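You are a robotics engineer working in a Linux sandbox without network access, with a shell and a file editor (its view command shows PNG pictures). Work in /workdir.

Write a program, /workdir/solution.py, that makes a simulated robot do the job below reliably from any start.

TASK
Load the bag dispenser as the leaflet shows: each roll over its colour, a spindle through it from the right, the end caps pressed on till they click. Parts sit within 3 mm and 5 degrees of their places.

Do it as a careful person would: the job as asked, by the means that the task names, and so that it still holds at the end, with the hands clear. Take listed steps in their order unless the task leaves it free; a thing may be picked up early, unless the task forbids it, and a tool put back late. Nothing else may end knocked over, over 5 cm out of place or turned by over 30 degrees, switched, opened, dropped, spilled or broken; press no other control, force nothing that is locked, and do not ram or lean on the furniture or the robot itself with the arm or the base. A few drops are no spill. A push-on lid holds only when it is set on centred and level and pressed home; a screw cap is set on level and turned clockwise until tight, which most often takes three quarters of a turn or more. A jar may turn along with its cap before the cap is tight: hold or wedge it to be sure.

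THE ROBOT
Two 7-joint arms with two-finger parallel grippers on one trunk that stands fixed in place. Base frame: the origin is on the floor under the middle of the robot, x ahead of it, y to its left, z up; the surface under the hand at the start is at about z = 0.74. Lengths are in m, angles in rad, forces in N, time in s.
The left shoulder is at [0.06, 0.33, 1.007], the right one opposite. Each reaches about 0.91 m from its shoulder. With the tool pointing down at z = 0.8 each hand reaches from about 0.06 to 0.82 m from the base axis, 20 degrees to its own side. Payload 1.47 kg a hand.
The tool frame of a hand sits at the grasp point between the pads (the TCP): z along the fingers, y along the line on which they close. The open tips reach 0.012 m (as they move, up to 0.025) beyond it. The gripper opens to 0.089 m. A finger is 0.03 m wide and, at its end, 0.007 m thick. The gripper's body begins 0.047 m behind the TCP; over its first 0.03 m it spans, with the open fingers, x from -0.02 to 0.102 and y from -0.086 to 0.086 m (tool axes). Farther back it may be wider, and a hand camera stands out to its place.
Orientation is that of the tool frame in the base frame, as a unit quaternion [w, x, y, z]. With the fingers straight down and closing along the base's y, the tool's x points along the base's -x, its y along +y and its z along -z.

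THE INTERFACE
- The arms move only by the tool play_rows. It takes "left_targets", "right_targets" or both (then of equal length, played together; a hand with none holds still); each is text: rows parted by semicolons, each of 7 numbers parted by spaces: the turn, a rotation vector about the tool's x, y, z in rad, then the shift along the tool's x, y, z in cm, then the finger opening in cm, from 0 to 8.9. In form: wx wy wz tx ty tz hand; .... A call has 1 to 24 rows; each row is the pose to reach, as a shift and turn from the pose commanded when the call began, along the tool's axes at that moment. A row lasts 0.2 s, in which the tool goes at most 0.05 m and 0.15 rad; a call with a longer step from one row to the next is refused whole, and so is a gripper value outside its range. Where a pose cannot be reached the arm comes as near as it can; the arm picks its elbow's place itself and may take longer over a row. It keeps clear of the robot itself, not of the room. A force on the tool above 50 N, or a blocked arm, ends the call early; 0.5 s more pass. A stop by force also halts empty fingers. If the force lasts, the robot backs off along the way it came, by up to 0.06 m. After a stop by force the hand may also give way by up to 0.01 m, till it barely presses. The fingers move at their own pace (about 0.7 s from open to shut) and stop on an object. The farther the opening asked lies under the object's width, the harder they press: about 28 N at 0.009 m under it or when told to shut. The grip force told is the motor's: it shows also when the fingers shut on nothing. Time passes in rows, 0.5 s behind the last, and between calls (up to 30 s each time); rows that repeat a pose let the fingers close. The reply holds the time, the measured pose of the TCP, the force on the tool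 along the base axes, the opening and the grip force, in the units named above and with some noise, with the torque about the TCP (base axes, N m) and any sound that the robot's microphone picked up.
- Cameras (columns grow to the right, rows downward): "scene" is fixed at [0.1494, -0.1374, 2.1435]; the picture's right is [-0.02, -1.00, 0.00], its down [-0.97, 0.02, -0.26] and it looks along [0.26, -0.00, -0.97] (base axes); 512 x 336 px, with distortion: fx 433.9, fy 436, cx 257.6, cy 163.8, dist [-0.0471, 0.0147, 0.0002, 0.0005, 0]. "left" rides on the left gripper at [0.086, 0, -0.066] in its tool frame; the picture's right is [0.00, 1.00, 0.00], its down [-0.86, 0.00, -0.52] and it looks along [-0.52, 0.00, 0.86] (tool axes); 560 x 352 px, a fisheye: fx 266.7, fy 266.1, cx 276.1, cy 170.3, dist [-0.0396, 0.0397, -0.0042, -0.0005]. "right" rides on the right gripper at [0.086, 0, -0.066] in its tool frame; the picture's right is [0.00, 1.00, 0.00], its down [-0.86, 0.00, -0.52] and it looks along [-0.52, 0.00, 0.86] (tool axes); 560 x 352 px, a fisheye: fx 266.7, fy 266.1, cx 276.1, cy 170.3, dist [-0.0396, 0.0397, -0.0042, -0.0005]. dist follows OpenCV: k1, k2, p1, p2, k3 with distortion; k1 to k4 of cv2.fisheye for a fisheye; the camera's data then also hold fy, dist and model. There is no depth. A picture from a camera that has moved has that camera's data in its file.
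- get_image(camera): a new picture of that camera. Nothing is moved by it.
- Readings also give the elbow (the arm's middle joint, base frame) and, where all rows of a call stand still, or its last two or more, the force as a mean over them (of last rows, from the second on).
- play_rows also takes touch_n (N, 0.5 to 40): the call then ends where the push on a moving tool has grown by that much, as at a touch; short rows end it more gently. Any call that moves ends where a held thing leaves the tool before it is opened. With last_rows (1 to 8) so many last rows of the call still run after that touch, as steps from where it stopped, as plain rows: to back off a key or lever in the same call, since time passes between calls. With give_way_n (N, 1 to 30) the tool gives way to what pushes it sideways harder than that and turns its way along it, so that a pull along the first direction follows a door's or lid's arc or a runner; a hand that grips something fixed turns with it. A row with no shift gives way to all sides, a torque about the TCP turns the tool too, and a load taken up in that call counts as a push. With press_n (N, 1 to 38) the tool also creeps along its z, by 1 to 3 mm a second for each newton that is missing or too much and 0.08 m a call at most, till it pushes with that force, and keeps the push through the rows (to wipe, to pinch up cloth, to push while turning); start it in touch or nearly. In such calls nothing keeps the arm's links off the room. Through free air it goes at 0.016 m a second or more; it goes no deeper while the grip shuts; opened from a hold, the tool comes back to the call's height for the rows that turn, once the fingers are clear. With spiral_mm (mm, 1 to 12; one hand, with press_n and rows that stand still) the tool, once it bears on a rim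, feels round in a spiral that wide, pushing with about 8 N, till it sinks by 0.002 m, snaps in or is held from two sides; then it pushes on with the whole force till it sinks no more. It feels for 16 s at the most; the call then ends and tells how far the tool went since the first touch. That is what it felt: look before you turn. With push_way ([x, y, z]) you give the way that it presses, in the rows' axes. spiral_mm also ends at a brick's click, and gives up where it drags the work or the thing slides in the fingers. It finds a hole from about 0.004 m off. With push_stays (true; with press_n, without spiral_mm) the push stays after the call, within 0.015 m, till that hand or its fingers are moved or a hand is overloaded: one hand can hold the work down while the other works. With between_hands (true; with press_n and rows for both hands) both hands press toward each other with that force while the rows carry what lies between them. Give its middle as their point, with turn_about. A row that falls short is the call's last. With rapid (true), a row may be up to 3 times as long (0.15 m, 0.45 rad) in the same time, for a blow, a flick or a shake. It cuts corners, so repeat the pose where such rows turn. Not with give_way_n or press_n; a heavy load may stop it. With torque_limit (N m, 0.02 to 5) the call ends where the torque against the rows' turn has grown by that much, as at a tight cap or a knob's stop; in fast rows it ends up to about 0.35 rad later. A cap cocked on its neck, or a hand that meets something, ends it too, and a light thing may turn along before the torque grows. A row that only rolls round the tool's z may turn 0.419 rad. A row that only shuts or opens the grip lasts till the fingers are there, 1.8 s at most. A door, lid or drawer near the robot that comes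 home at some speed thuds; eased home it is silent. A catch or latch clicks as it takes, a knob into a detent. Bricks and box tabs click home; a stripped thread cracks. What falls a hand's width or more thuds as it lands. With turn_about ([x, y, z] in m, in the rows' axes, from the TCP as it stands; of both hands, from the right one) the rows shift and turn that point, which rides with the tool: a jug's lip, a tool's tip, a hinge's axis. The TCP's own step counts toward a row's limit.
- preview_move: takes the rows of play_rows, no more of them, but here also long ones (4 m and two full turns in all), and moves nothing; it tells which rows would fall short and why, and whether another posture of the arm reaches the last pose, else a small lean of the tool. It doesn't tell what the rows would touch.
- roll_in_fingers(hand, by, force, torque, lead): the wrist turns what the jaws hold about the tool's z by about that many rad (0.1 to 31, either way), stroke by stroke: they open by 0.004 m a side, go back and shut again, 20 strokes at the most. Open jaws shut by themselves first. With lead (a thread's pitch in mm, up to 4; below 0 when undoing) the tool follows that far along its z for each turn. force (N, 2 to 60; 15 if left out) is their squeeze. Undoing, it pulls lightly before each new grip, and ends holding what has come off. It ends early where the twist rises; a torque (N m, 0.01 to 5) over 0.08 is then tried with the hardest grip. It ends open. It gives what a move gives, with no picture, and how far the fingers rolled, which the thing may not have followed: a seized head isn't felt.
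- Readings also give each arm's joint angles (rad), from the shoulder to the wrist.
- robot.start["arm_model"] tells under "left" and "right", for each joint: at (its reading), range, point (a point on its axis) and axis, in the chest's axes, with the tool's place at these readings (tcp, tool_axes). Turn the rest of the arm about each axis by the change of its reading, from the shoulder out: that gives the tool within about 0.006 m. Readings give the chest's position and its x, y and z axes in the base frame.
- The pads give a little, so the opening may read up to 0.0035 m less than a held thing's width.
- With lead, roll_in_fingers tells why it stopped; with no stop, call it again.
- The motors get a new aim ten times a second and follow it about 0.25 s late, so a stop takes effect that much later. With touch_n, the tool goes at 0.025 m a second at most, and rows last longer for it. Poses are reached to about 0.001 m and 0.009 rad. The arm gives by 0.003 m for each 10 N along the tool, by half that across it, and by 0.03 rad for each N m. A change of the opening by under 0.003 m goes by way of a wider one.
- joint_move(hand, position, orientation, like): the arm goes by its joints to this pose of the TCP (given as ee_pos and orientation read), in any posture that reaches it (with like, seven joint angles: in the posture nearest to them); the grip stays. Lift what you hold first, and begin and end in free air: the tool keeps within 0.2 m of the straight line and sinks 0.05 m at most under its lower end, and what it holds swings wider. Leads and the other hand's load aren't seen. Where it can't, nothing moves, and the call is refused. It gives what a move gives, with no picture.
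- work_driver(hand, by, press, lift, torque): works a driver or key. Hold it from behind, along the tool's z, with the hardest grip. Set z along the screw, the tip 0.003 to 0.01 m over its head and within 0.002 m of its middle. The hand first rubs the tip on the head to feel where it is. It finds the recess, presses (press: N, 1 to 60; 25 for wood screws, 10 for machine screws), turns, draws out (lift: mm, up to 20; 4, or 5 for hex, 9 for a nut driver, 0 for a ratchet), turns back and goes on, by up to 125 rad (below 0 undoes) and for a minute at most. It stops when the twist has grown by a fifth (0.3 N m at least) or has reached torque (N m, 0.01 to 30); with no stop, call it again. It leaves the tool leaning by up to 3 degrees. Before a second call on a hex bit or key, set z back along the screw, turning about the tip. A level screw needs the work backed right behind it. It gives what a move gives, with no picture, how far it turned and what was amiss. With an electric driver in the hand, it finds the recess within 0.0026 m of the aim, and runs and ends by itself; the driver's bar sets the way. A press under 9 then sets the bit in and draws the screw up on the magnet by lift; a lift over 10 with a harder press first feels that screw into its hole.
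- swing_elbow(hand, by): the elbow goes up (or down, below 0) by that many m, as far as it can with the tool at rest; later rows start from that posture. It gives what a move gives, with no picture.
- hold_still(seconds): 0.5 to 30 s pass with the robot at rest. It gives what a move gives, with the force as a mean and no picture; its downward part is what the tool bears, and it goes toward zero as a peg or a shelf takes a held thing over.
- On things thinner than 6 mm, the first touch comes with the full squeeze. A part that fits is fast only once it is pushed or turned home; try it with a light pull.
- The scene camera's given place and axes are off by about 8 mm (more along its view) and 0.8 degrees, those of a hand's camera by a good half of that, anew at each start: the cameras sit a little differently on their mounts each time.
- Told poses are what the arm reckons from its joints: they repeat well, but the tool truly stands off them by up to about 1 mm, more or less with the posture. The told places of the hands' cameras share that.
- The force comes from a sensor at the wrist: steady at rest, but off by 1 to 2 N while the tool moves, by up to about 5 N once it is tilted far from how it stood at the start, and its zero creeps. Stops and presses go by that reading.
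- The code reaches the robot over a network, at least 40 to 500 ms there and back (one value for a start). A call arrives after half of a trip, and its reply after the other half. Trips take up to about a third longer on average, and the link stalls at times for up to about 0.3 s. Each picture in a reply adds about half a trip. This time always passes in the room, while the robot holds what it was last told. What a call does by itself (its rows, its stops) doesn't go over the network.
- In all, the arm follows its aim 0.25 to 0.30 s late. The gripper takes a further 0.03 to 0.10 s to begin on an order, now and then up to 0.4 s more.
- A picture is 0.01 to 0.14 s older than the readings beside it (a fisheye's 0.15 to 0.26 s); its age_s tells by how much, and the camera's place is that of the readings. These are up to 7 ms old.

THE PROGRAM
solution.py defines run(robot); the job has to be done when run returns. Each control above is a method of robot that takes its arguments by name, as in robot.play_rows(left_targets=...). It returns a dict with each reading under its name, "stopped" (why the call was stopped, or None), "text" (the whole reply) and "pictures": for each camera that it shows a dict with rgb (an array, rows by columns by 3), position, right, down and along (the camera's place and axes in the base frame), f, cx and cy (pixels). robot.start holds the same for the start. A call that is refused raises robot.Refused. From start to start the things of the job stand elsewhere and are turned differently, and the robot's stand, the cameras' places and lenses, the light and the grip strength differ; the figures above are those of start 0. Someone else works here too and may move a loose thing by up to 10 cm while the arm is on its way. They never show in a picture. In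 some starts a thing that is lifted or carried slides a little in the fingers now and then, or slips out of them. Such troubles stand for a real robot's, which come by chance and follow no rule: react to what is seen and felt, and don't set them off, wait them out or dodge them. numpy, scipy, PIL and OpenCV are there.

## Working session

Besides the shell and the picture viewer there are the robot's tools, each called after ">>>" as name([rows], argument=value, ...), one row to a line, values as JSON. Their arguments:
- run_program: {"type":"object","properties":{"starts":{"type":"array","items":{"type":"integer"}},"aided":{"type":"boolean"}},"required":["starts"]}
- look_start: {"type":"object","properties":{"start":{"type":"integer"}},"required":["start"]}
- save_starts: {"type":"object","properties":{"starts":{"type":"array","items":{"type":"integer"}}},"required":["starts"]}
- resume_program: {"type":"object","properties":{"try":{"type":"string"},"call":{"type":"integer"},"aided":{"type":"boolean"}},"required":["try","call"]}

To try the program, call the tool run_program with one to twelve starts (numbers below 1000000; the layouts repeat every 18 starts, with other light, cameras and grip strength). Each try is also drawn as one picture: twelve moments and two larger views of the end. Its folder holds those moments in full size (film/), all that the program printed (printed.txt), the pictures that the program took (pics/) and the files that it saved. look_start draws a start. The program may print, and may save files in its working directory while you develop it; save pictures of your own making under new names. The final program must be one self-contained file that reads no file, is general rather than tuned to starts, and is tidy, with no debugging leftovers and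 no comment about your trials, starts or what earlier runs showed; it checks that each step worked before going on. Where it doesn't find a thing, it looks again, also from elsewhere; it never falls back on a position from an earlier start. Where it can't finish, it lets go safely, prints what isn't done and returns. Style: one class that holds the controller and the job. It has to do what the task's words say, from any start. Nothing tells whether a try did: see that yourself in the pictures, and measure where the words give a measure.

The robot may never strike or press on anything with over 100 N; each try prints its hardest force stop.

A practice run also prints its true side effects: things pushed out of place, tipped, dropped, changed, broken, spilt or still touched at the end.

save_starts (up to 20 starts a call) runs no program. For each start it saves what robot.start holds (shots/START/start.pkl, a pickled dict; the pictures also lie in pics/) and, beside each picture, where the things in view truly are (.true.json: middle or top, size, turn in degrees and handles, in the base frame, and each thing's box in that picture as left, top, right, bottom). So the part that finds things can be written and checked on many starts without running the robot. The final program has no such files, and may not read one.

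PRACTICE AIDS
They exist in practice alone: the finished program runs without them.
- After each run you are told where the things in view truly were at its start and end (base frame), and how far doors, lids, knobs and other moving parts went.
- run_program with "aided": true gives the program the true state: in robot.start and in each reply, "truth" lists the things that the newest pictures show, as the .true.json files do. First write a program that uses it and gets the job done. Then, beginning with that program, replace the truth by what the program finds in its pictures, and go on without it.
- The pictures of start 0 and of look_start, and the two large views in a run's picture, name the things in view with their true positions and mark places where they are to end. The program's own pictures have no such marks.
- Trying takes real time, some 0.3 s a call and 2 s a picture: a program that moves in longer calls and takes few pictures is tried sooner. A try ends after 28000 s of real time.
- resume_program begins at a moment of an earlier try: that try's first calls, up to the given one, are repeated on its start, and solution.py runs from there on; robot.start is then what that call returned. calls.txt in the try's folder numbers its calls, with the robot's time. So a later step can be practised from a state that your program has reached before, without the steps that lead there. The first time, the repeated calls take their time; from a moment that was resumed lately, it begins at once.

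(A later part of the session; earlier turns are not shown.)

```bash
cd /workdir; cat solution.py | tail -120; cat dev/t4.py dev/ba.py; cat dev/show.py dev/showlog.py
```

```text
    def __init__(s,robot):
        s.r=robot; s.last=robot.start; s.cmd={}; s.w={}; s.log=[]
        for h in ('left','right'):
            s.cmd[h]=s.pose(h); s.w[h]=8.9 if s.last[h+'_width']>0.085 else max(0,s.last[h+'_width']*100-(0.9 if s.last[h+'_gripper_force']>3 else 0))
    def pose(s,h): return np.array(s.last[h+'_ee_pos']),quat_R(s.last[h+'_orientation'])
    def go(s,h,p=None,R=None,w=None,step=0.04,hold=0,**kw):
        p0,R0=s.cmd[h]
        p=p0 if p is None else np.array(p,float); R=R0 if R is None else R
        if w is not None: s.w[h]=w
        rv=Rot.from_matrix(R0.T@R).as_rotvec()
        n=max(1,int(np.ceil(max(np.linalg.norm(p-p0)/step,np.linalg.norm(rv)/0.14))))
        P=[(p0+(p-p0)*k/n,R0@Rot.from_rotvec(rv*k/n).as_matrix()) for k in range(1,n+1)]+[(p,R)]*hold
        while P:
            c,P=P[:24],P[24:]
            p0,R0=s.cmd[h]
            rows=';'.join(' '.join('%.5f'%v for v in [*Rot.from_matrix(R0.T@b).as_rotvec(),*(R0.T@(a-p0)*100),s.w[h]]) for a,b in c)
            s.last=s.r.play_rows(**{h+'_targets':rows},**kw)
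            s.cmd[h]=c[-1]
            if s.last['stopped']:
                print('STOPPED',s.last['stopped'][:70]); s.cmd[h]=s.pose(h); break
        e=s.pose(h)
        s.info=(h,e[0],np.round((e[0]-p)*1000,1),s.last['left_ft_force'],s.last['right_ft_force'],s.last[h+'_width'])
        return s.last
    def look(s,h,name=''):
        r=s.r.get_image(camera=h)
        s.log.append(dict(name=name,hand=h,pic=r['pictures'][h],read={k:v for k,v in s.last.items() if k!='pictures'},r={k:v for k,v in r.items() if k!='pictures'}))
        return r
    def view(s,h,campos,yaw,lean,name=''):
        R=tool(yaw,lean); s.go(h,np.array(campos)-R@CAM,R,hold=1); return s.look(h,name)
    def save(s,n='log.pkl'): pickle.dump(s.log,open(n,'wb'))
class Arm:
    def __init__(s,m,chest):
        s.q0=np.array(m['at']); s.lim=np.array(m['range']); s.pt=np.array(m['point'])+chest
        s.ax=np.array(m['axis']); s.ax/=np.linalg.norm(s.ax,axis=1)[:,None]
        s.tcp=np.array(m['tcp'])+chest; s.R=Rot.from_matrix(np.array(m['tool_axes']).T).as_matrix()
    def fk(s,q):
        R=np.eye(3); t=np.zeros(3); P=[];A=[]
        Rs=Rot.from_rotvec(s.ax*(np.array(q)-s.q0)[:,None]).as_matrix()
        for i in range(7):
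            P.append(R@s.pt[i]+t); A.append(R@s.ax[i])
            t=t+R@(s.pt[i]-Rs[i]@s.pt[i]); R=R@Rs[i]
        return R@s.tcp+t,R@s.R,np.array(P),np.array(A)
    def ik(s,p,R,q,pref=None,n=100):
        q=np.array(q,float); pref=q.copy() if pref is None else np.array(pref,float)
        for it in range(n):
            p1,R1,P,A=s.fk(q)
            e=np.r_[p-p1,0.3*Rot.from_matrix(R@R1.T).as_rotvec()]
            J=np.vstack([np.cross(A,p1-P).T,0.3*A.T])
            Ji=J.T@np.linalg.inv(J@J.T+1e-4*np.eye(6))
            dq=Ji@e+(0.2 if it<n-15 else 0)*(np.eye(7)-Ji@J)@(pref-q)
            q=np.clip(q+dq*min(1,0.3/max(1e-9,np.abs(dq).max())),s.lim[:,0]+0.03,s.lim[:,1]-0.03)
        return q,np.linalg.norm(e)
class Dev2(Dev):
    def __init__(s,robot,model=None):
        Dev.__init__(s,robot)
        m=robot.start.get('arm_model',model)
        s.arm={h:Arm(m[h],np.array([0,0,1.007])) for h in ('left','right')}
    def go(s,h,*a,**k):
        p,R=s.pose(h)
        if np.linalg.norm(p-s.cmd[h][0])>0.004 or Rot.from_matrix(R.T@s.cmd[h][1]).magnitude()>0.03: s.cmd[h]=(p,R)
        return Dev.go(s,h,*a,**k)
    def jump(s,h,p,R,j7):
        q,e=s.arm[h].ik(np.array(p),R,[0.5,0.3,0,2.0,0,0.9,j7])
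        print('ik',q.round(2),e)
        s.last=s.r.joint_move(hand=h,position=[float(x) for x in p],orientation=R_quat(R),like=[float(x) for x in q])
        s.cmd[h]=(np.array(p,float),R); s.go(h)
def tilt(a): return Rot.from_rotvec([0,-np.radians(a),0]).as_matrix()
def run(robot):
    d=Dev2(robot)
    def brief(r): print('  ',*d.info,'|',' / '.join(l for l in r['text'].split('\n') if not l.startswith(('left_','right_','chest','left joints','right joints','stopped in'))),[k for k in r if not k.startswith(('left','right','chest','stopped')) and k not in('text','time_s','stopped','truth','pictures')])
    def tr(n,r): print([(t['centre'],t['yaw'],t['tilt']) for t in r['truth'] if t['name']==n])
    D=np.array([0.5598,-0.1756,0.74]); Z=np.array([0,0,1.]); Y=np.array([0,1.,0])
    T=robot.start['truth']
    d.jump('right',[0.40,-0.45,1.0],tool(90),1.4)
    d.jump('left',[0.5,0.15,0.97],tool(-90),1.8)
    for k,col,tl in ((-1,'green',0),(0,'black',15)):
        t=[t for t in T if t['name']==col+' bag roll'][0]; c=np.array(t['centre']); R=tool(t['yaw']-90)
        d.go('left',[*c[:2],0.92],R,w=6.6)
        d.go('left',c+0.006*Z,R,step=0.02); d.go('left',w=0); brief(d.last)
        d.go('left',[*c[:2],0.90]); R=tilt(tl)@tool(-90); g=D+[0.078*k,0,0.057]-R[:,2]*0.006
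        d.go('left',g+0.06*Z,R,hold=1); brief(d.last); d.look('left','roll_held')
        if d.last['left_width']<0.04: continue
        d.go('left',g-0.004*Z,step=0.01,touch_n=4); brief(d.last)
        d.go('left',w=6.2,hold=3); d.go('left',g-R[:,2]*0.1); r=d.look('left','roll_placed'); tr(col+' bag roll',r)
    d.go('left',[0.45,0.2,0.97],tool(-90))
    S=sorted([t for t in T if t['name']=='spindle'],key=lambda t:t['centre'][0])
    C=[t for t in T if t['name']=='end cap']
    for k,t in zip((-1,0),S):
        yaw=(t['yaw']+90)%180; a=np.array([np.cos(np.radians(yaw)),np.sin(np.radians(yaw)),0]); c=np.array(t['centre'])-a*0.0845
        R=tool(yaw,20); off=np.array([-0.010,0,0.017]); p=c-R@off
        d.go('right',p+0.12*Z,R,w=4.5)
        d.go('right',p,step=0.02); d.go('right',w=0); brief(d.last)
        d.go('right',p+0.05*Z,step=0.02)
        R=tool(90,20); g=D+[0.078*k,-0.0885,0.0585]-R@off
        for dz in (-0.014,-0.008,-0.005,-0.002,0):
            d.go('right',g-Y*0.177+Z*dz,R,hold=1); r=d.look('right','sp_front%g'%dz)
        tr('spindle',r)
        d.go('right',g-Y*0.15,step=0.005,touch_n=5); brief(d.last)
        d.go('right',g-Y*0.025,step=0.02,touch_n=5); brief(d.last)
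        d.go('right',g+Y*0.004,step=0.005,touch_n=5); brief(d.last)
        d.go('right',w=4.5,hold=3); d.go('right',g-Y*0.01+0.1*Z); r=d.look('right','sp_placed'); tr('spindle',r)
    for k,t in zip((-1,0),(C[2],C[0])):
        c=np.array(t['centre']); R=tool(t['yaw']-180,10); off=np.array([-0.009,0,0.018]); p=c-R@off
        d.go('left',p+0.10*Z,R,w=4.2)
        d.go('left',p,step=0.02); d.go('left',w=0); brief(d.last); d.go('left',p+0.06*Z)
        R=tool(-90,10); g=D+[0.078*k,0.0885,0.057]-R@off
        d.go('left',g+Y*0.04,R,hold=1); d.look('left','cap_front')
        Rr=tool(90,10); gr=D+[0.078*k,-0.0985,0.057]-Rr@[-0.0155,0,0.024]
        d.go('right',gr-Y*0.02+0.05*Z,Rr,w=0); d.go('right',gr-Y*0.01,step=0.02); d.go('right',gr+Y*0.004,step=0.003,touch_n=6); brief(d.last); d.look('right','back')
        d.go('left',g+Y*0.016,R,hold=1); d.look('left','cap_front')
        if k==-1:
            for i in range(16):
                d.cmd['left']=(d.cmd['left'][0],d.cmd['left'][1]); Dev.go(d,'left',d.cmd['left'][0]-Y*(0.002 if i<4 else 0.0012),hold=2); brief(d.last)
                if abs(d.last['left_ft_force'][1])>32: break
        else:
            d.go('right',hold=3,press_n=25,push_way=[float(v) for v in Rr.T@Y],push_stays=True); brief(d.last)
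            d.go('left',g-Y*0.006,step=0.003,touch_n=22); brief(d.last)
        tr('end cap',d.look('left','pressed'))
        d.go('left',w=4.2,hold=3); d.go('left',g+0.08*Z+Y*0.02); d.go('right',gr-Y*0.02); d.go('right',gr-Y*0.02+0.08*Z); r=d.look('left','done'); tr('end cap',r); tr('spindle',d.look('right','done'))
    d.save()
from cam import *
import json
def plan(c,z,x0=0.25,x1=0.95,y0=-0.7,y1=0.45,s=0.002):
    gx,gy=np.meshgrid(np.arange(x0,x1,s),np.arange(y0,y1,s),indexing='ij')
    uv=c.proj(np.dstack([gx,gy,0*gx+z])).astype(np.float32)
    return cv2.remap(c.rgb,uv[...,0],uv[...,1],cv2.INTER_LINEAR).astype(np.float32)
out={}
for i in range(18):
    d=pickle.load(open(f'../shots/{i}/start.pkl','rb')); c=Cam(d['pictures']['right'])
    im=plan(c,0.746)[...,0]; im=np.log(im+10)
    best=[]
    for a in np.radians(np.arange(-20,20.1,1)):
        gx,gy=np.mgrid[-62:63,-45:46]*0.002; u=gx*np.cos(a)+gy*np.sin(a); v=-gx*np.sin(a)+gy*np.cos(a)
        m=(abs(u)<.114)&(abs(v)<.045); lab=(abs((u+.039)%.078-.039)<.02)&(abs(v)<.038)
        r=cv2.matchTemplate(im,(~lab).astype(np.float32),cv2.TM_CCOEFF_NORMED,mask=m.astype(np.float32)); r[~np.isfinite(r)]=0; r[r>1]=0
        k=np.unravel_index(r.argmax(),r.shape); best.append((r.max(),0.25+(k[0]+62)*.002,-.7+(k[1]+45)*.002,a))
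    s,X,Y,a=max(best); out[i]=(X,Y,a)
    seen={}
    for cc in ['scene','right','left']:
        for t in json.load(open(f'../shots/{i}/pics/000_{cc}.true.json'))['things']: seen[(t['name'],tuple(t.get('centre',[])))]=t
    R=Rot.from_rotvec([0,0,a]).as_matrix()[:2,:2]
    f=lambda n:[(*map(int,((np.array(t['centre'][:2])-[X,Y])@R*1000)),int(t['yaw']-np.degrees(a))) for k,t in sorted(seen.items()) if n in k[0]]
    print(i,'%.2f  %.3f %.3f %4.0f'%(s,X,Y,np.degrees(a)),'caps',f('end cap'),'sp',[x for x in f('spindle')][:3:2],f('leaflet'))
pickle.dump(out,open('disp.pkl','wb'))
from cam import *
L=pickle.load(open('../runs/003_start0/log.pkl','rb'))[3:5]+pickle.load(open('../runs/004_start0/log.pkl','rb'))
sel=[0,1,2,3,4,10,11,15,16]
V=[(L[i]['hand'],Cam(L[i]['pic'])) for i in sel]
def frame(x): return Rot.from_rotvec([0,0,x[2]]).as_matrix(),np.array([x[0],x[1],0])
# x: X,Y,yaw,z,pitch,hw,hl, mountR(6), mountL(6)
c=V[0][1]
for uv in ([560-459/1.6,352-(985-563)/1.6],[560-459/1.6,352-(873-563)/1.6],[560-459/1.6,352-(785-563)/1.6]): print(c.hit(uv,0.744))
pts=[]
for k in (-1,0,1):
    for s in np.linspace(-.8,.8,9):
        pts+=[(k,1,s,1,0),(k,-1,s,-1,0)]
    for s in np.linspace(-.7,.7,5):
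        pts+=[(k,s,1,0,1),(k,s,-1,0,-1)]
pts=np.array(pts)
def model(x,out=0):
    R,t=frame(x)
    return np.c_[pts[:,0]*x[4]+pts[:,1]*x[5]+out*pts[:,3],pts[:,2]*x[6]+out*pts[:,4],np.full(len(pts),x[3])]@R.T+t
a=c.hit([560-459/1.6,352-(985-563)/1.6],0.744); b=c.hit([560-459/1.6,352-(785-563)/1.6],0.744)
x=np.r_[(a+b)[:2]/2,np.arctan2((b-a)[1],(b-a)[0]),0.744,np.linalg.norm(b-a)/2,0.02,0.038,np.zeros(15)]
def setm(x):
    for h,c in V: c.set(x[7:13] if h=='right' else x[13:19])
for reach in (9,7,5,3,2,2):
    setm(x); obs=[]
    for h,c in V:
        g=c.rgb[...,0].astype(float)
        uv=c.proj(model(x)); tg=c.proj(model(x)+0.001*np.c_[-pts[:,4],pts[:,3],0*pts[:,0]]@frame(x)[0].T)-uv
        n=tg[:,::-1]*[1,-1]; n/=np.linalg.norm(n,axis=1)[:,None]; n*=np.sign(((c.proj(model(x,0.001))-uv)*n).sum(1))[:,None]
        e,s=edge_search(g,uv,n,reach,1); obs.append((e,n,s>8))
    def res(x,per=False):
        setm(x); M=model(x)
        r=[((c.proj(M)-e)*n).sum(1)[ok]+x[19+(h=='left')] for (h,c),(e,n,ok) in zip(V,obs)]
        if per: return r
        return np.r_[np.concatenate(r),x[7:10]/0.01,x[13:16]/0.01,x[10:13]/0.02,x[16:19]/0.02,x[19:]*0.3]
    x=least_squares(res,x,loss='cauchy',f_scale=0.4,x_scale=np.r_[np.full(19,0.001),1,1,1]).x
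    print(x[:7].round(4),x[7:13].round(4),x[13:19].round(4),x[19:].round(2))
print([(len(r),np.median(np.abs(r)).round(2)) for r in res(x,True)])
pickle.dump(x,open('x0.pkl','wb'))
import sys,cv2,numpy as np
# usage: show.py out scale cols files...
out,sc,cols=sys.argv[1],float(sys.argv[2]),int(sys.argv[3])
ims=[]
for f in sys.argv[4:]:
    im=cv2.imread(f)
    if 'scene' not in f: im=im[::-1,::-1]
    im=cv2.resize(im,(int(560*sc),int(352*sc)),interpolation=cv2.INTER_CUBIC)
    im=np.clip(im*(235/np.percentile(im,99.5)),0,255).astype(np.uint8)
    cv2.putText(im,f.split('/')[-1],(5,20),0,0.6,(0,255,255),1)
    ims.append(im)
while len(ims)%cols: ims.append(ims[0]*0)
cv2.imwrite(out,np.vstack([np.hstack(ims[i:i+cols]) for i in range(0,len(ims),cols)]))
import sys,cv2,numpy as np,pickle
# showlog.py log out scale cols idx...
L=pickle.load(open(sys.argv[1],'rb')); out,sc,cols=sys.argv[2],float(sys.argv[3]),int(sys.argv[4])
ims=[]
for i in sys.argv[5:]:
    l=L[int(i)]; im=l['pic']['rgb'][...,::-1]
    if l['hand']!='scene': im=im[::-1,::-1]
    im=cv2.resize(im,(int(560*sc),int(352*sc)),interpolation=cv2.INTER_CUBIC)
    im=np.clip(im*(240/np.percentile(im,99.5)),0,255).astype(np.uint8)
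    cv2.putText(im,i+' '+l['name'],(5,20),0,0.6,(0,255,255),1); ims.append(im)
while len(ims)%cols: ims.append(ims[0]*0)
cv2.imwrite(out,np.vstack([np.hstack(ims[i:i+cols]) for i in range(0,len(ims),cols)]))
```

View /workdir/start0/pics/000_scene.png

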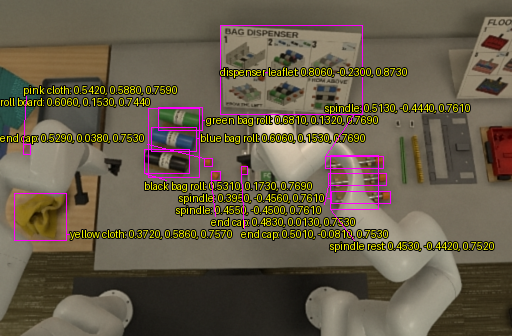

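```bash
cd /workdir; python - <<'E'
import pickle
for r in ('003','004','005','006'):
    L=pickle.load(open(f'runs/{r}_start0/log.pkl','rb'))
    print(r,[(i,l['name'],l['hand'][0]) for i,l in enumerate(L)])
E
python dev/showlog.py runs/005_start0/log.pkl v/a.png 1.0 3 0 1 2 3 4 5 6 7 8 9 10 11
```

```text
003 [(0, 'leaflet', 'r'), (1, 'leaflet', 'r'), (2, 'leaflet', 'r'), (3, 'top', 'r'), (4, 'top', 'r'), (5, 'top', 'r'), (6, 'right', 'r'), (7, 'right', 'r'), (8, 'right', 'r'), (9, 'right', 'r'), (10, 'spindles', 'r'), (11, 'top', 'l'), (12, 'left', 'l'), (13, 'left', 'l'), (14, 'left', 'l'), (15, 'left', 'l'), (16, 'caps', 'l'), (17, 'caps', 'l'), (18, 'rolls', 'l')]
004 [(0, 'top', 'r'), (1, 'top', 'r'), (2, 'right', 'r'), (3, 'right', 'r'), (4, 'right', 'r'), (5, 'right', 'r'), (6, 'right', 'r'), (7, 'right', 'r'), (8, 'right', 'r'), (9, 'right', 'r'), (10, 'spindles', 'r'), (11, 'spindles', 'r'), (12, 'spindles', 'r'), (13, 'top', 'l'), (14, 'left', 'l'), (15, 'left', 'l'), (16, 'left', 'l'), (17, 'left', 'l'), (18, 'caps', 'l'), (19, 'caps', 'l'), (20, 'grip', 'l'), (21, 'front8.9', 'l'), (22, 'own8.9', 'r'), (23, 'front5.5', 'l'), (24, 'own5.5', 'r'), (25, 'front3.4', 'l'), (26, 'own3.4', 'r'), (27, 'front2.4', 'l'), (28, 'own2.4', 'r'), (29, 'front0', 'l'), (30, 'own0', 'r'), (31, 'side8.9', 'l'), (32, 'side2.4', 'l'), (33, 'caps', 'l')]
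005 [(0, 'roll_above', 'l'), (1, 'roll_pre', 'l'), (2, 'roll_held0', 'l'), (3, 'roll_held', 'l'), (4, 'roll_placed', 'l'), (5, 'roll_above', 'l'), (6, 'roll_pre', 'l'), (7, 'roll_held0', 'l'), (8, 'roll_held', 'l'), (9, 'roll_placed', 'l'), (10, 'roll_above', 'l'), (11, 'roll_pre', 'l'), (12, 'roll_held0', 'l'), (13, 'roll_held', 'l'), (14, 'roll_placed', 'l'), (15, 'sp_above', 'r'), (16, 'sp_pre', 'r'), (17, 'sp_held0', 'r'), (18, 'sp_held1', 'r'), (19, 'sp_held2', 'r'), (20, 'sp_front', 'r'), (21, 'sp_placed', 'r'), (22, 'sp_above', 'r'), (23, 'sp_pre', 'r'), (24, 'sp_held0', 'r'), (25, 'sp_held1', 'r'), (26, 'sp_held2', 'r'), (27, 'sp_front', 'r'), (28, 'sp_placed', 'r'), (29, 'sp_above', 'r'), (30, 'sp_pre', 'r'), (31, 'sp_held0', 'r'), (32, 'sp_held1', 'r'), (33, 'sp_held2', 'r'), (34, 'sp_front', 'r'), (35, 'sp_placed', 'r'), (36, 'cap_above', 'l'), (37, 'cap_pre', 'l'), (38, 'cap_held0', 'l'), (39, 'cap_front', 'l'), (40, 'back', 'r'), (41, 'cap_front', 'l'), (42, 'done', 'l')]
006 [(0, 'roll_held', 'l'), (1, 'roll_placed', 'l'), (2, 'roll_held', 'l'), (3, 'roll_placed', 'l'), (4, 'sp_front-0.014', 'r'), (5, 'sp_front-0.008', 'r'), (6, 'sp_front-0.005', 'r'), (7, 'sp_front-0.002', 'r'), (8, 'sp_front0', 'r'), (9, 'sp_placed', 'r'), (10, 'sp_front-0.014', 'r'), (11, 'sp_front-0.008', 'r'), (12, 'sp_front-0.005', 'r'), (13, 'sp_front-0.002', 'r'), (14, 'sp_front0', 'r'), (15, 'sp_placed', 'r'), (16, 'cap_front', 'l'), (17, 'back', 'r'), (18, 'cap_front', 'l'), (19, 'pressed', 'l'), (20, 'done', 'l'), (21, 'done', 'r'), (22, 'cap_front', 'l'), (23, 'back', 'r'), (24, 'cap_front', 'l'), (25, 'pressed', 'l'), (26, 'done', 'l'), (27, 'done', 'r')]
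```

View /workdir/v/a.png

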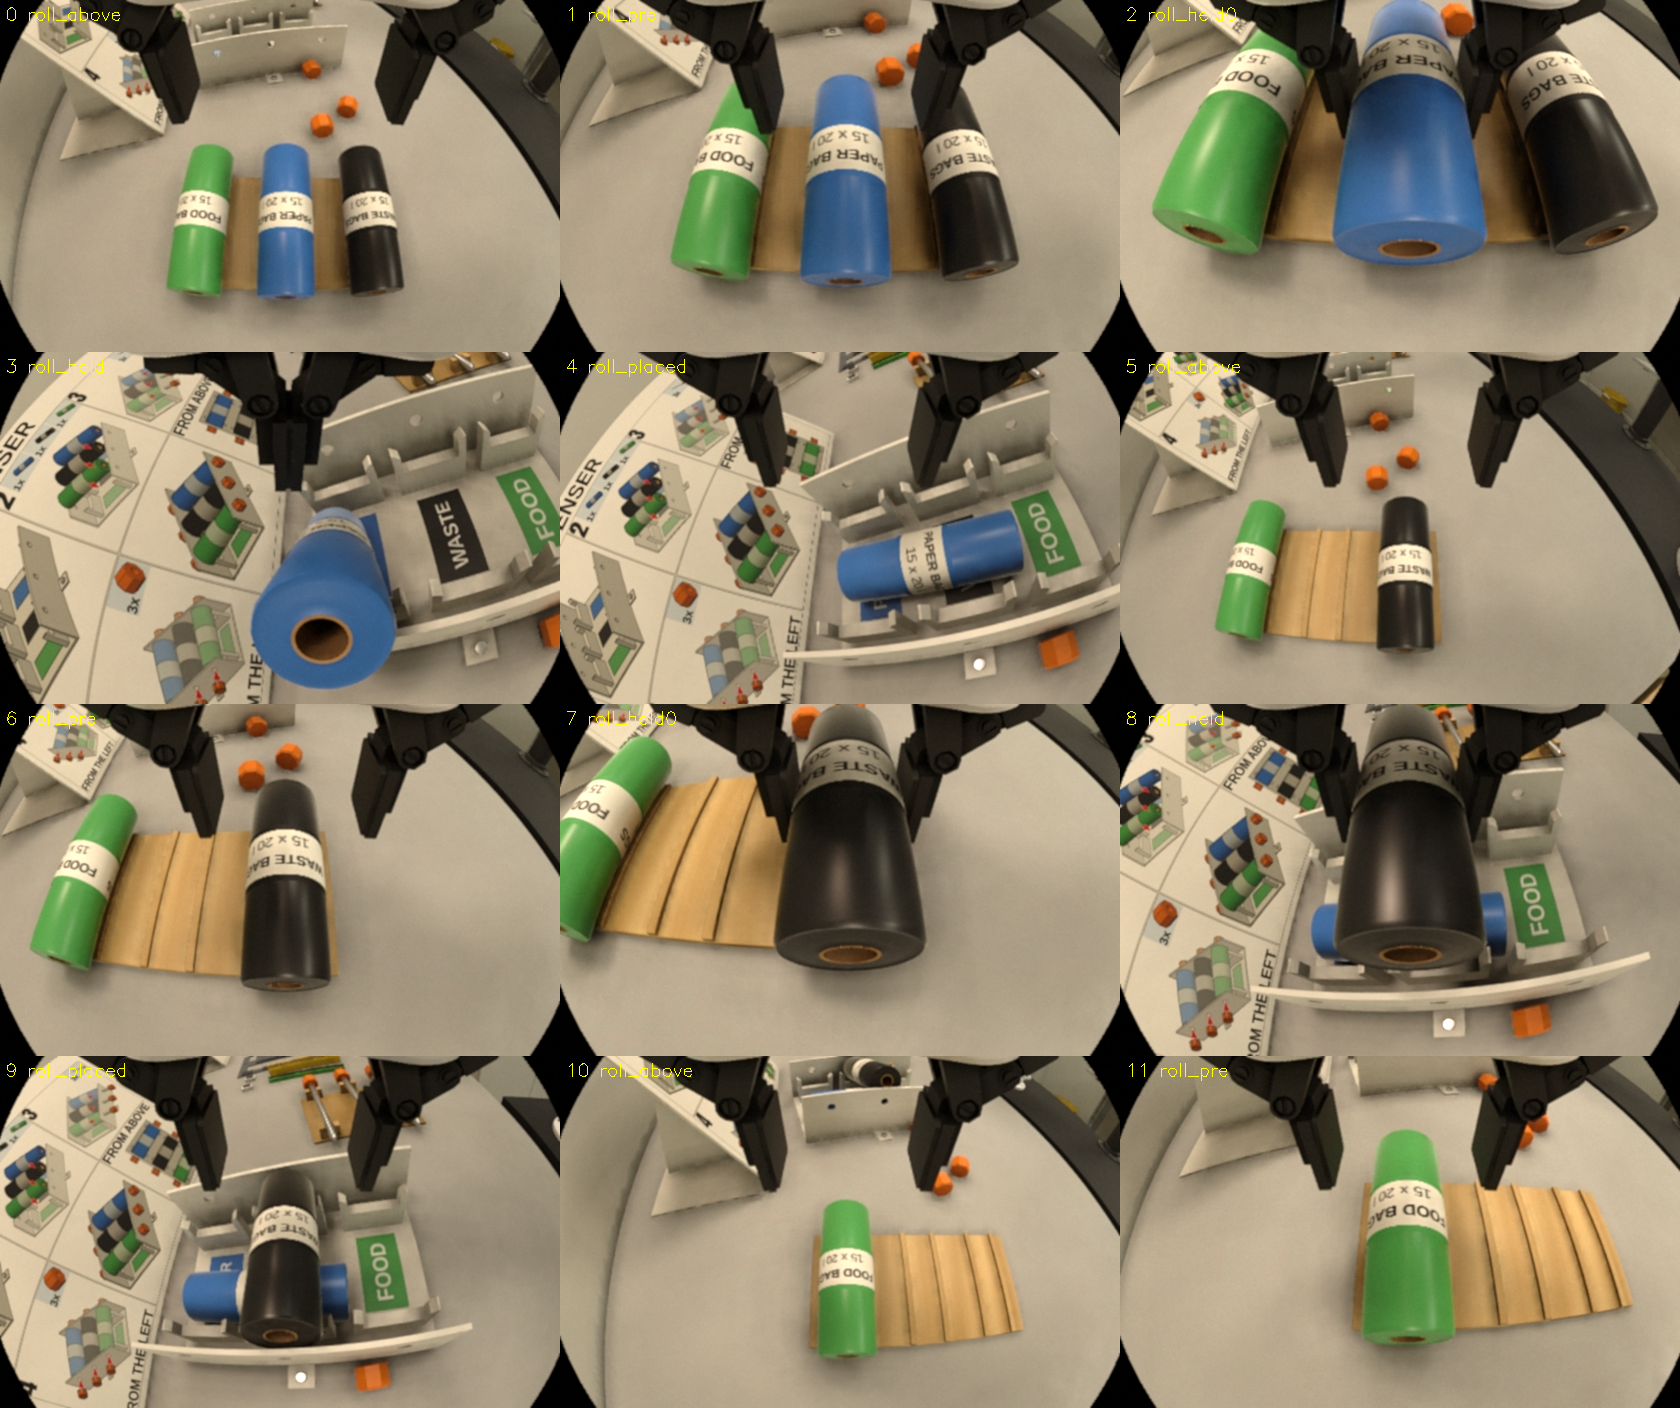

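```bash
cd /workdir; python dev/showlog.py runs/005_start0/log.pkl v/a.png 1.0 3 15 16 17 19 20 21 36 37 38 39 40 42;  python dev/showlog.py runs/006_start0/log.pkl v/b.png 1.0 3 1 3 4 6 8 9 16 18 19 20 23 27
```

```text
(no output)
```

View /workdir/v/a.png

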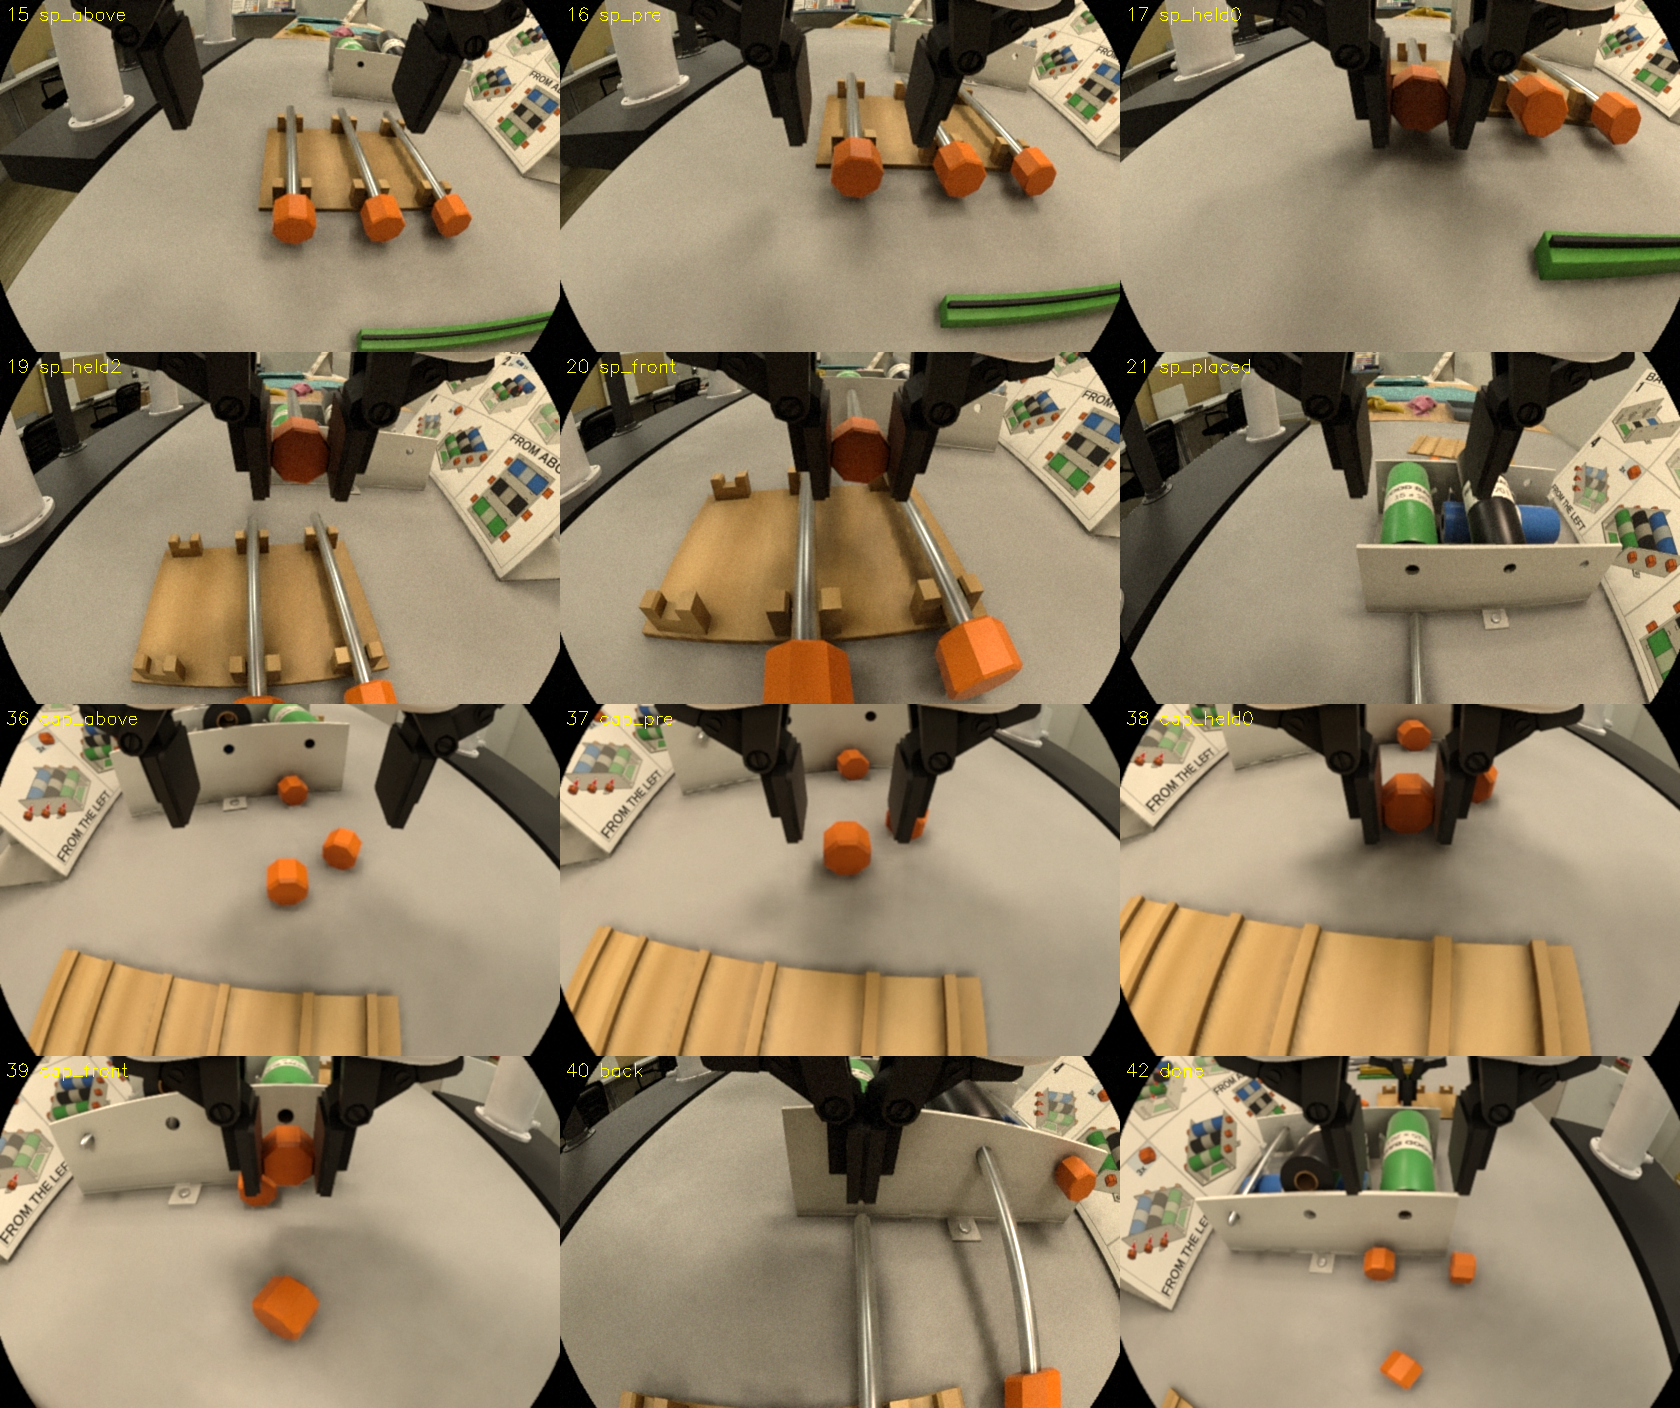

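View /workdir/v/b.png

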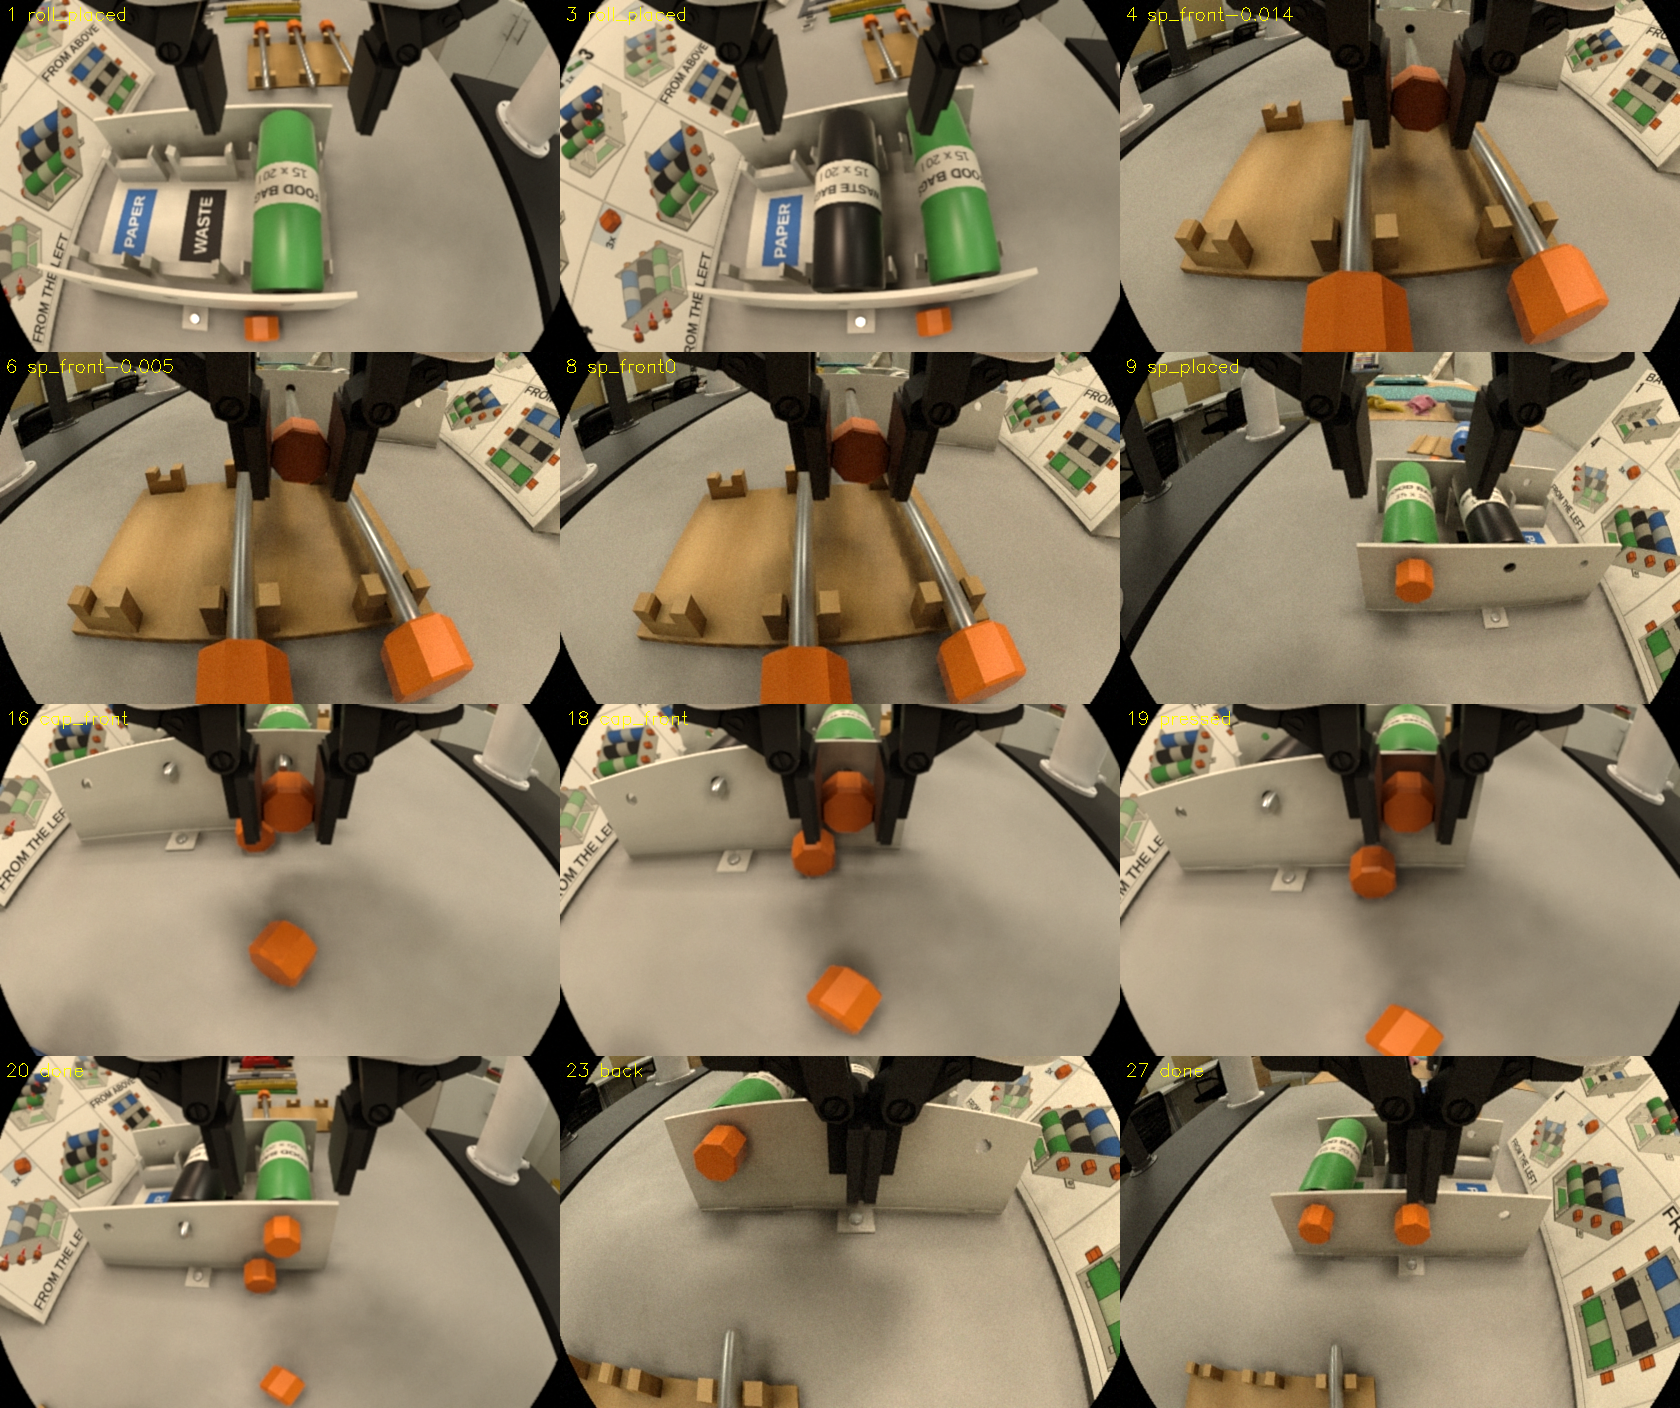

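```bash
cd /workdir/dev; python t4.py; python - <<'E'
import pickle,json,numpy as np
d=pickle.load(open('../shots/0/start.pkl','rb'))
print(d.keys()); print({k:v for k,v in d['pictures']['left'].items() if k!='rgb'}); print({k:v for k,v in d['pictures']['scene'].items() if k!='rgb'})
for h in('left','right'): print(d['arm_model'][h])
for i in range(18):
    d=pickle.load(open(f'../shots/{i}/start.pkl','rb'))
    T=json.load(open(f'../shots/{i}/pics/000_scene.true.json'))['things']
    print(i,d['left_ee_pos'],d['right_ee_pos'],d['chest position'],np.round(d['pictures']['scene']['position'],2),[t['centre'][2] for t in T if 'roll' in t['name']])
E
```

```text
0 0.81  0.558 -0.182   -1 caps [(-78, 193, 54), (-58, 99, 93), (-32, 219, 81)] sp [(-158, -276, 7), (-40, -262, -173)] [(248, -43, -94)]
1 0.79  0.556 -0.068    0 caps [(-164, 75, 70), (-17, 160, 111), (44, 107, 90)] sp [(-124, -288, 12), (-8, -264, -168)] []
2 0.83  0.548 -0.174    0 caps [(-143, 152, 79), (-45, 128, 56), (50, 169, 113)] sp [(-154, -232, -18), (-41, -268, 162)] []
3 0.80  0.554 -0.182    0 caps [(-122, 143, 100), (8, 218, 54), (137, 171, 76)] sp [(-5, -230, -36), (91, -300, 144)] []
4 0.79  0.604 -0.170    0 caps [(-43, 152, 99), (64, 109, 92), (110, 158, 121)] sp [(-175, -269, -8), (-56, -286, 172)] []
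5 0.81  0.602 -0.172    0 caps [(-55, 134, 67), (19, 164, 56), (118, 167, 75)] sp [(-159, -218, -1), (-40, -220, 179)] []
6 0.82  0.606 -0.178    0 caps [(-46, 160, 66), (-32, 116, 120), (64, 188, 71)] sp [(-80, -262, -7), (36, -277, 173)] []
7 0.80  0.562 -0.126    0 caps [(-103, 155, 50), (73, 103, 106), (93, 192, 102)] sp [(-63, -257, 16), (50, -224, -164)] [(280, 21, -94)]
8 0.80  0.558 -0.128    0 caps [(-189, 45, 95), (0, 133, 96), (59, 185, 53)] sp [(-182, -279, 17), (-69, -243, -162)] [(257, -3, -99)]
9 0.82  0.558 -0.132    0 caps [(-123, 170, 70), (23, 145, 116), (81, 122, 102)] sp [(-112, -282, 33), (-12, -217, -147)] []
10 0.77  0.608 -0.128    0 caps [(-189, 59, 118), (-68, 160, 91), (10, 141, 81)] sp [(-43, -202, -19), (70, -239, 161)] []
11 0.80  0.564 -0.130   -1 caps [(-75, 146, 95), (-29, 202, 115), (130, 61, 58)] sp [(-128, -240, 14), (-13, -212, -166)] []
12 0.80  0.606 -0.174    0 caps [(-79, 108, 95), (6, 197, 93), (54, 146, 70)] sp [(-174, -198, 1), (-54, -196, -179)] []
13 0.82  0.610 -0.178    0 caps [(-193, 85, 59), (-62, 103, 124), (-22, 167, 92)] sp [(-24, -314, 3), (94, -308, -177)] []
14 0.79  0.554 -0.126    1 caps [(-126, 71, 88), (-58, 145, 53), (99, 137, 102)] sp [(-100, -255, 38), (-7, -180, -142)] []
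15 0.79  0.602 -0.080    0 caps [(-89, 117, 108), (-37, 146, 114), (179, 57, 62)] sp [(-32, -282, 21), (79, -240, -159)] []
16 0.80  0.556 -0.126    0 caps [(-156, 88, 67), (-81, 166, 121), (108, 127, 87)] sp [(-144, -248, 27), (-38, -194, -153)] []
17 0.80  0.560 -0.070    1 caps [(-155, 41, 126), (-48, 159, 61), (34, 103, 121)] sp [(-179, -248, -1), (-60, -251, 179)] [(232, -67, -89)]
dict_keys(['stopped', 'text', 'time_s', 'left_ee_pos', 'left_orientation', 'left_ft_force', 'left_wrist_torque', 'left_width', 'left_gripper_force', 'left_joint angles', 'left_elbow', 'right_ee_pos', 'right_orientation', 'right_ft_force', 'right_wrist_torque', 'right_width', 'right_gripper_force', 'right_joint angles', 'right_elbow', 'chest position', 'chest axes', 'pictures', 'arm_model'])
{'position': array([0.3448, 0.2931, 1.1199]), 'right': array([-4.e-04,  1.e+00,  2.e-04]), 'down': array([8.555e-01, 2.000e-04, 5.178e-01]), 'along': array([ 5.178e-01,  4.000e-04, -8.555e-01]), 'f': 266.7, 'cx': 276.1, 'cy': 170.3, 'fy': 266.1, 'dist': array([-0.0396,  0.0397, -0.0042, -0.0005]), 'model': 'fisheye', 'age_s': 0.219}
{'position': array([ 0.1494, -0.1374,  2.1435]), 'right': array([-0.0172, -0.9999,  0.    ]), 'down': array([-0.9661,  0.0166, -0.2576]), 'along': array([ 0.2575, -0.0044, -0.9663]), 'f': 433.9, 'cx': 257.6, 'cy': 163.8, 'fy': 436.0, 'dist': array([-0.0471,  0.0147,  0.0002,  0.0005,  0.    ]), 'model': 'radial', 'age_s': 0.099}
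{'at': [0.49602, -0.38694, -0.32673, 2.15478, -0.12357, 1.35577, -2.92238], 'range': [[-3.05433, 3.05433], [-2.02458, 2.05949], [-3.05433, 3.05433], [-0.05236, 3.15905], [-3.05433, 3.05433], [-1.65806, 3.10669], [-3.05433, 3.05433]], 'point': [[0.06, 0.33, 0.0], [0.06, 0.33, 0.0], [-0.0373, 0.3826, 0.2713], [0.0113, 0.3755, 0.2901], [0.356, 0.3088, 0.2925], [0.356, 0.3088, 0.2925], [0.4303, 0.2923, 0.1956]], 'axis': [[0.0, 0.0, -1.0], [0.4759, 0.8795, 0.0], [0.3319, -0.1796, -0.926], [0.1894, 0.9744, -0.1211], [-0.954, 0.2118, 0.2123], [0.2166, 0.9763, -0.0007], [-0.0009, 0.0009, 1.0]], 'slides': [False, False, False, False, False, False, False], 'tcp': [0.4304, 0.2921, 0.0458], 'tool_axes': [[-1.0, -0.0008, -0.0009], [-0.0008, 1.0, -0.0009], [0.0009, -0.0009, -1.0]]}
{'at': [1.4844, -0.42377, -0.88052, 2.03348, -0.33004, 1.39661, -2.43037], 'range': [[-3.05433, 3.05433], [-2.02458, 2.05949], [-3.05433, 3.05433], [-0.05236, 3.15905], [-3.05433, 3.05433], [-1.65806, 3.10669], [-3.05433, 3.05433]], 'point': [[0.06, -0.33, 0.0], [0.06, -0.33, 0.0], [0.0496, -0.45, 0.2671], [0.0926, -0.4231, 0.2808], [0.3746, -0.2144, 0.294], [0.3746, -0.2144, 0.294], [0.4325, -0.165, 0.197]], 'axis': [[0.0, 0.0, 1.0], [-0.9963, 0.0863, 0.0], [-0.0355, -0.4096, 0.9116], [-0.5738, 0.7552, 0.317], [0.748, 0.6408, -0.1727], [-0.6509, 0.7592, -0.0023], [0.0019, -0.0014, -1.0]], 'slides': [False, False, False, False, False, False, False], 'tcp': [0.4328, -0.1652, 0.0472], 'tool_axes': [[-1.0, 0.0024, -0.0019], [0.0024, 1.0, -0.0014], [0.0019, -0.0014, -1.0]]}
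0 [0.4303, 0.2923, 1.0529] [0.4327, -0.1653, 1.0543] [-0.0001, -0.0001, 1.0069] [ 0.15 -0.14  2.14] [0.769, 0.769, 0.769, 0.744]
1 [0.3767, 0.2689, 1.0745] [0.3863, -0.066, 1.1039] [0.0, -0.0002, 1.0071] [-0.01 -0.04  2.07] [0.769, 0.769, 0.769, 0.744]
2 [0.4063, 0.2212, 1.0679] [0.366, -0.1397, 1.1046] [-0.0002, -0.0001, 1.0071] [ 0.04 -0.04  2.09] [0.769, 0.769, 0.769, 0.744]
3 [0.3592, 0.1552, 1.0963] [0.3732, -0.1183, 1.0734] [0.0002, 0.0001, 1.007] [ 0.15 -0.13  2.17] [0.769, 0.769, 0.769]
4 [0.4277, 0.1758, 1.0482] [0.4436, -0.1331, 1.0359] [0.0, -0.0, 1.0069] [ 0.12 -0.05  2.08] [0.769, 0.769, 0.769, 0.744]
5 [0.428, 0.1753, 1.0643] [0.4488, -0.116, 1.0204] [-0.0001, 0.0001, 1.0072] [ 0.23 -0.03  2.1 ] [0.769, 0.769, 0.769, 0.744]
6 [0.4052, 0.2232, 1.0452] [0.4348, -0.1597, 1.0341] [0.0, -0.0001, 1.0069] [ 0.04 -0.18  2.13] [0.769, 0.769, 0.769, 0.744]
7 [0.4064, 0.2207, 1.0307] [0.4395, -0.1459, 1.0138] [-0.0001, -0.0001, 1.0069] [ 0.18 -0.04  2.12] [0.769, 0.769, 0.769, 0.744]
8 [0.3898, 0.2494, 1.0542] [0.4351, -0.1582, 1.057] [-0.0001, -0.0002, 1.007] [ 0.18 -0.01  1.78] [0.769, 0.769, 0.769, 0.744]
9 [0.4458, 0.3469, 1.0114] [0.3804, -0.0935, 1.1162] [-0.0, 0.0001, 1.007] [ 0.1  -0.1   2.15] [0.769, 0.769, 0.769, 0.744]
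10 [0.387, 0.2537, 1.1163] [0.4494, -0.1093, 1.0219] [0.0, 0.0, 1.007] [ 0.36 -0.11  1.84] [0.769, 0.769, 0.769, 0.744]
11 [0.4058, 0.2236, 1.0935] [0.4513, -0.1028, 1.0428] [-0.0002, 0.0, 1.0071] [ 0.09 -0.28  2.06] [0.769, 0.769, 0.769, 0.744]
12 [0.3526, 0.1706, 1.1024] [0.3707, -0.1256, 1.0832] [0.0, -0.0001, 1.007] [ 0.34 -0.31  1.74] [0.769, 0.769, 0.769]
13 [0.4056, 0.2226, 1.0439] [0.4118, -0.2102, 1.0372] [-0.0, -0.0001, 1.007] [0.34 0.03 1.85] [0.769, 0.769, 0.769, 0.744]
14 [0.446, 0.2432, 1.0392] [0.3728, -0.1192, 1.1061] [0.0, -0.0, 1.0071] [ 0.07 -0.15  2.05] [0.769, 0.769, 0.769, 0.744]
15 [0.4039, 0.2262, 1.0605] [0.4428, -0.1346, 1.0581] [0.0001, 0.0001, 1.0069] [ 0.1  -0.18  2.08] [0.769, 0.769, 0.769, 0.744]
16 [0.3916, 0.2461, 1.0967] [0.3833, -0.084, 1.1192] [-0.0001, 0.0, 1.007] [0.19 0.1  1.73] [0.769, 0.769, 0.769, 0.744]
17 [0.3388, 0.1965, 1.1202] [0.4889, -0.0936, 1.0739] [-0.0001, 0.0, 1.0069] [ 0.22 -0.61  1.59] [0.769, 0.769, 0.769, 0.744]
```

```bash
cd /workdir; python dev/show.py v/a.png 0.7 4 $(for i in 0 2 4 5 9 11 15 17; do echo shots/$i/pics/000_scene.png shots/$i/pics/000_right.png; done)
```

```text
(no output)
```

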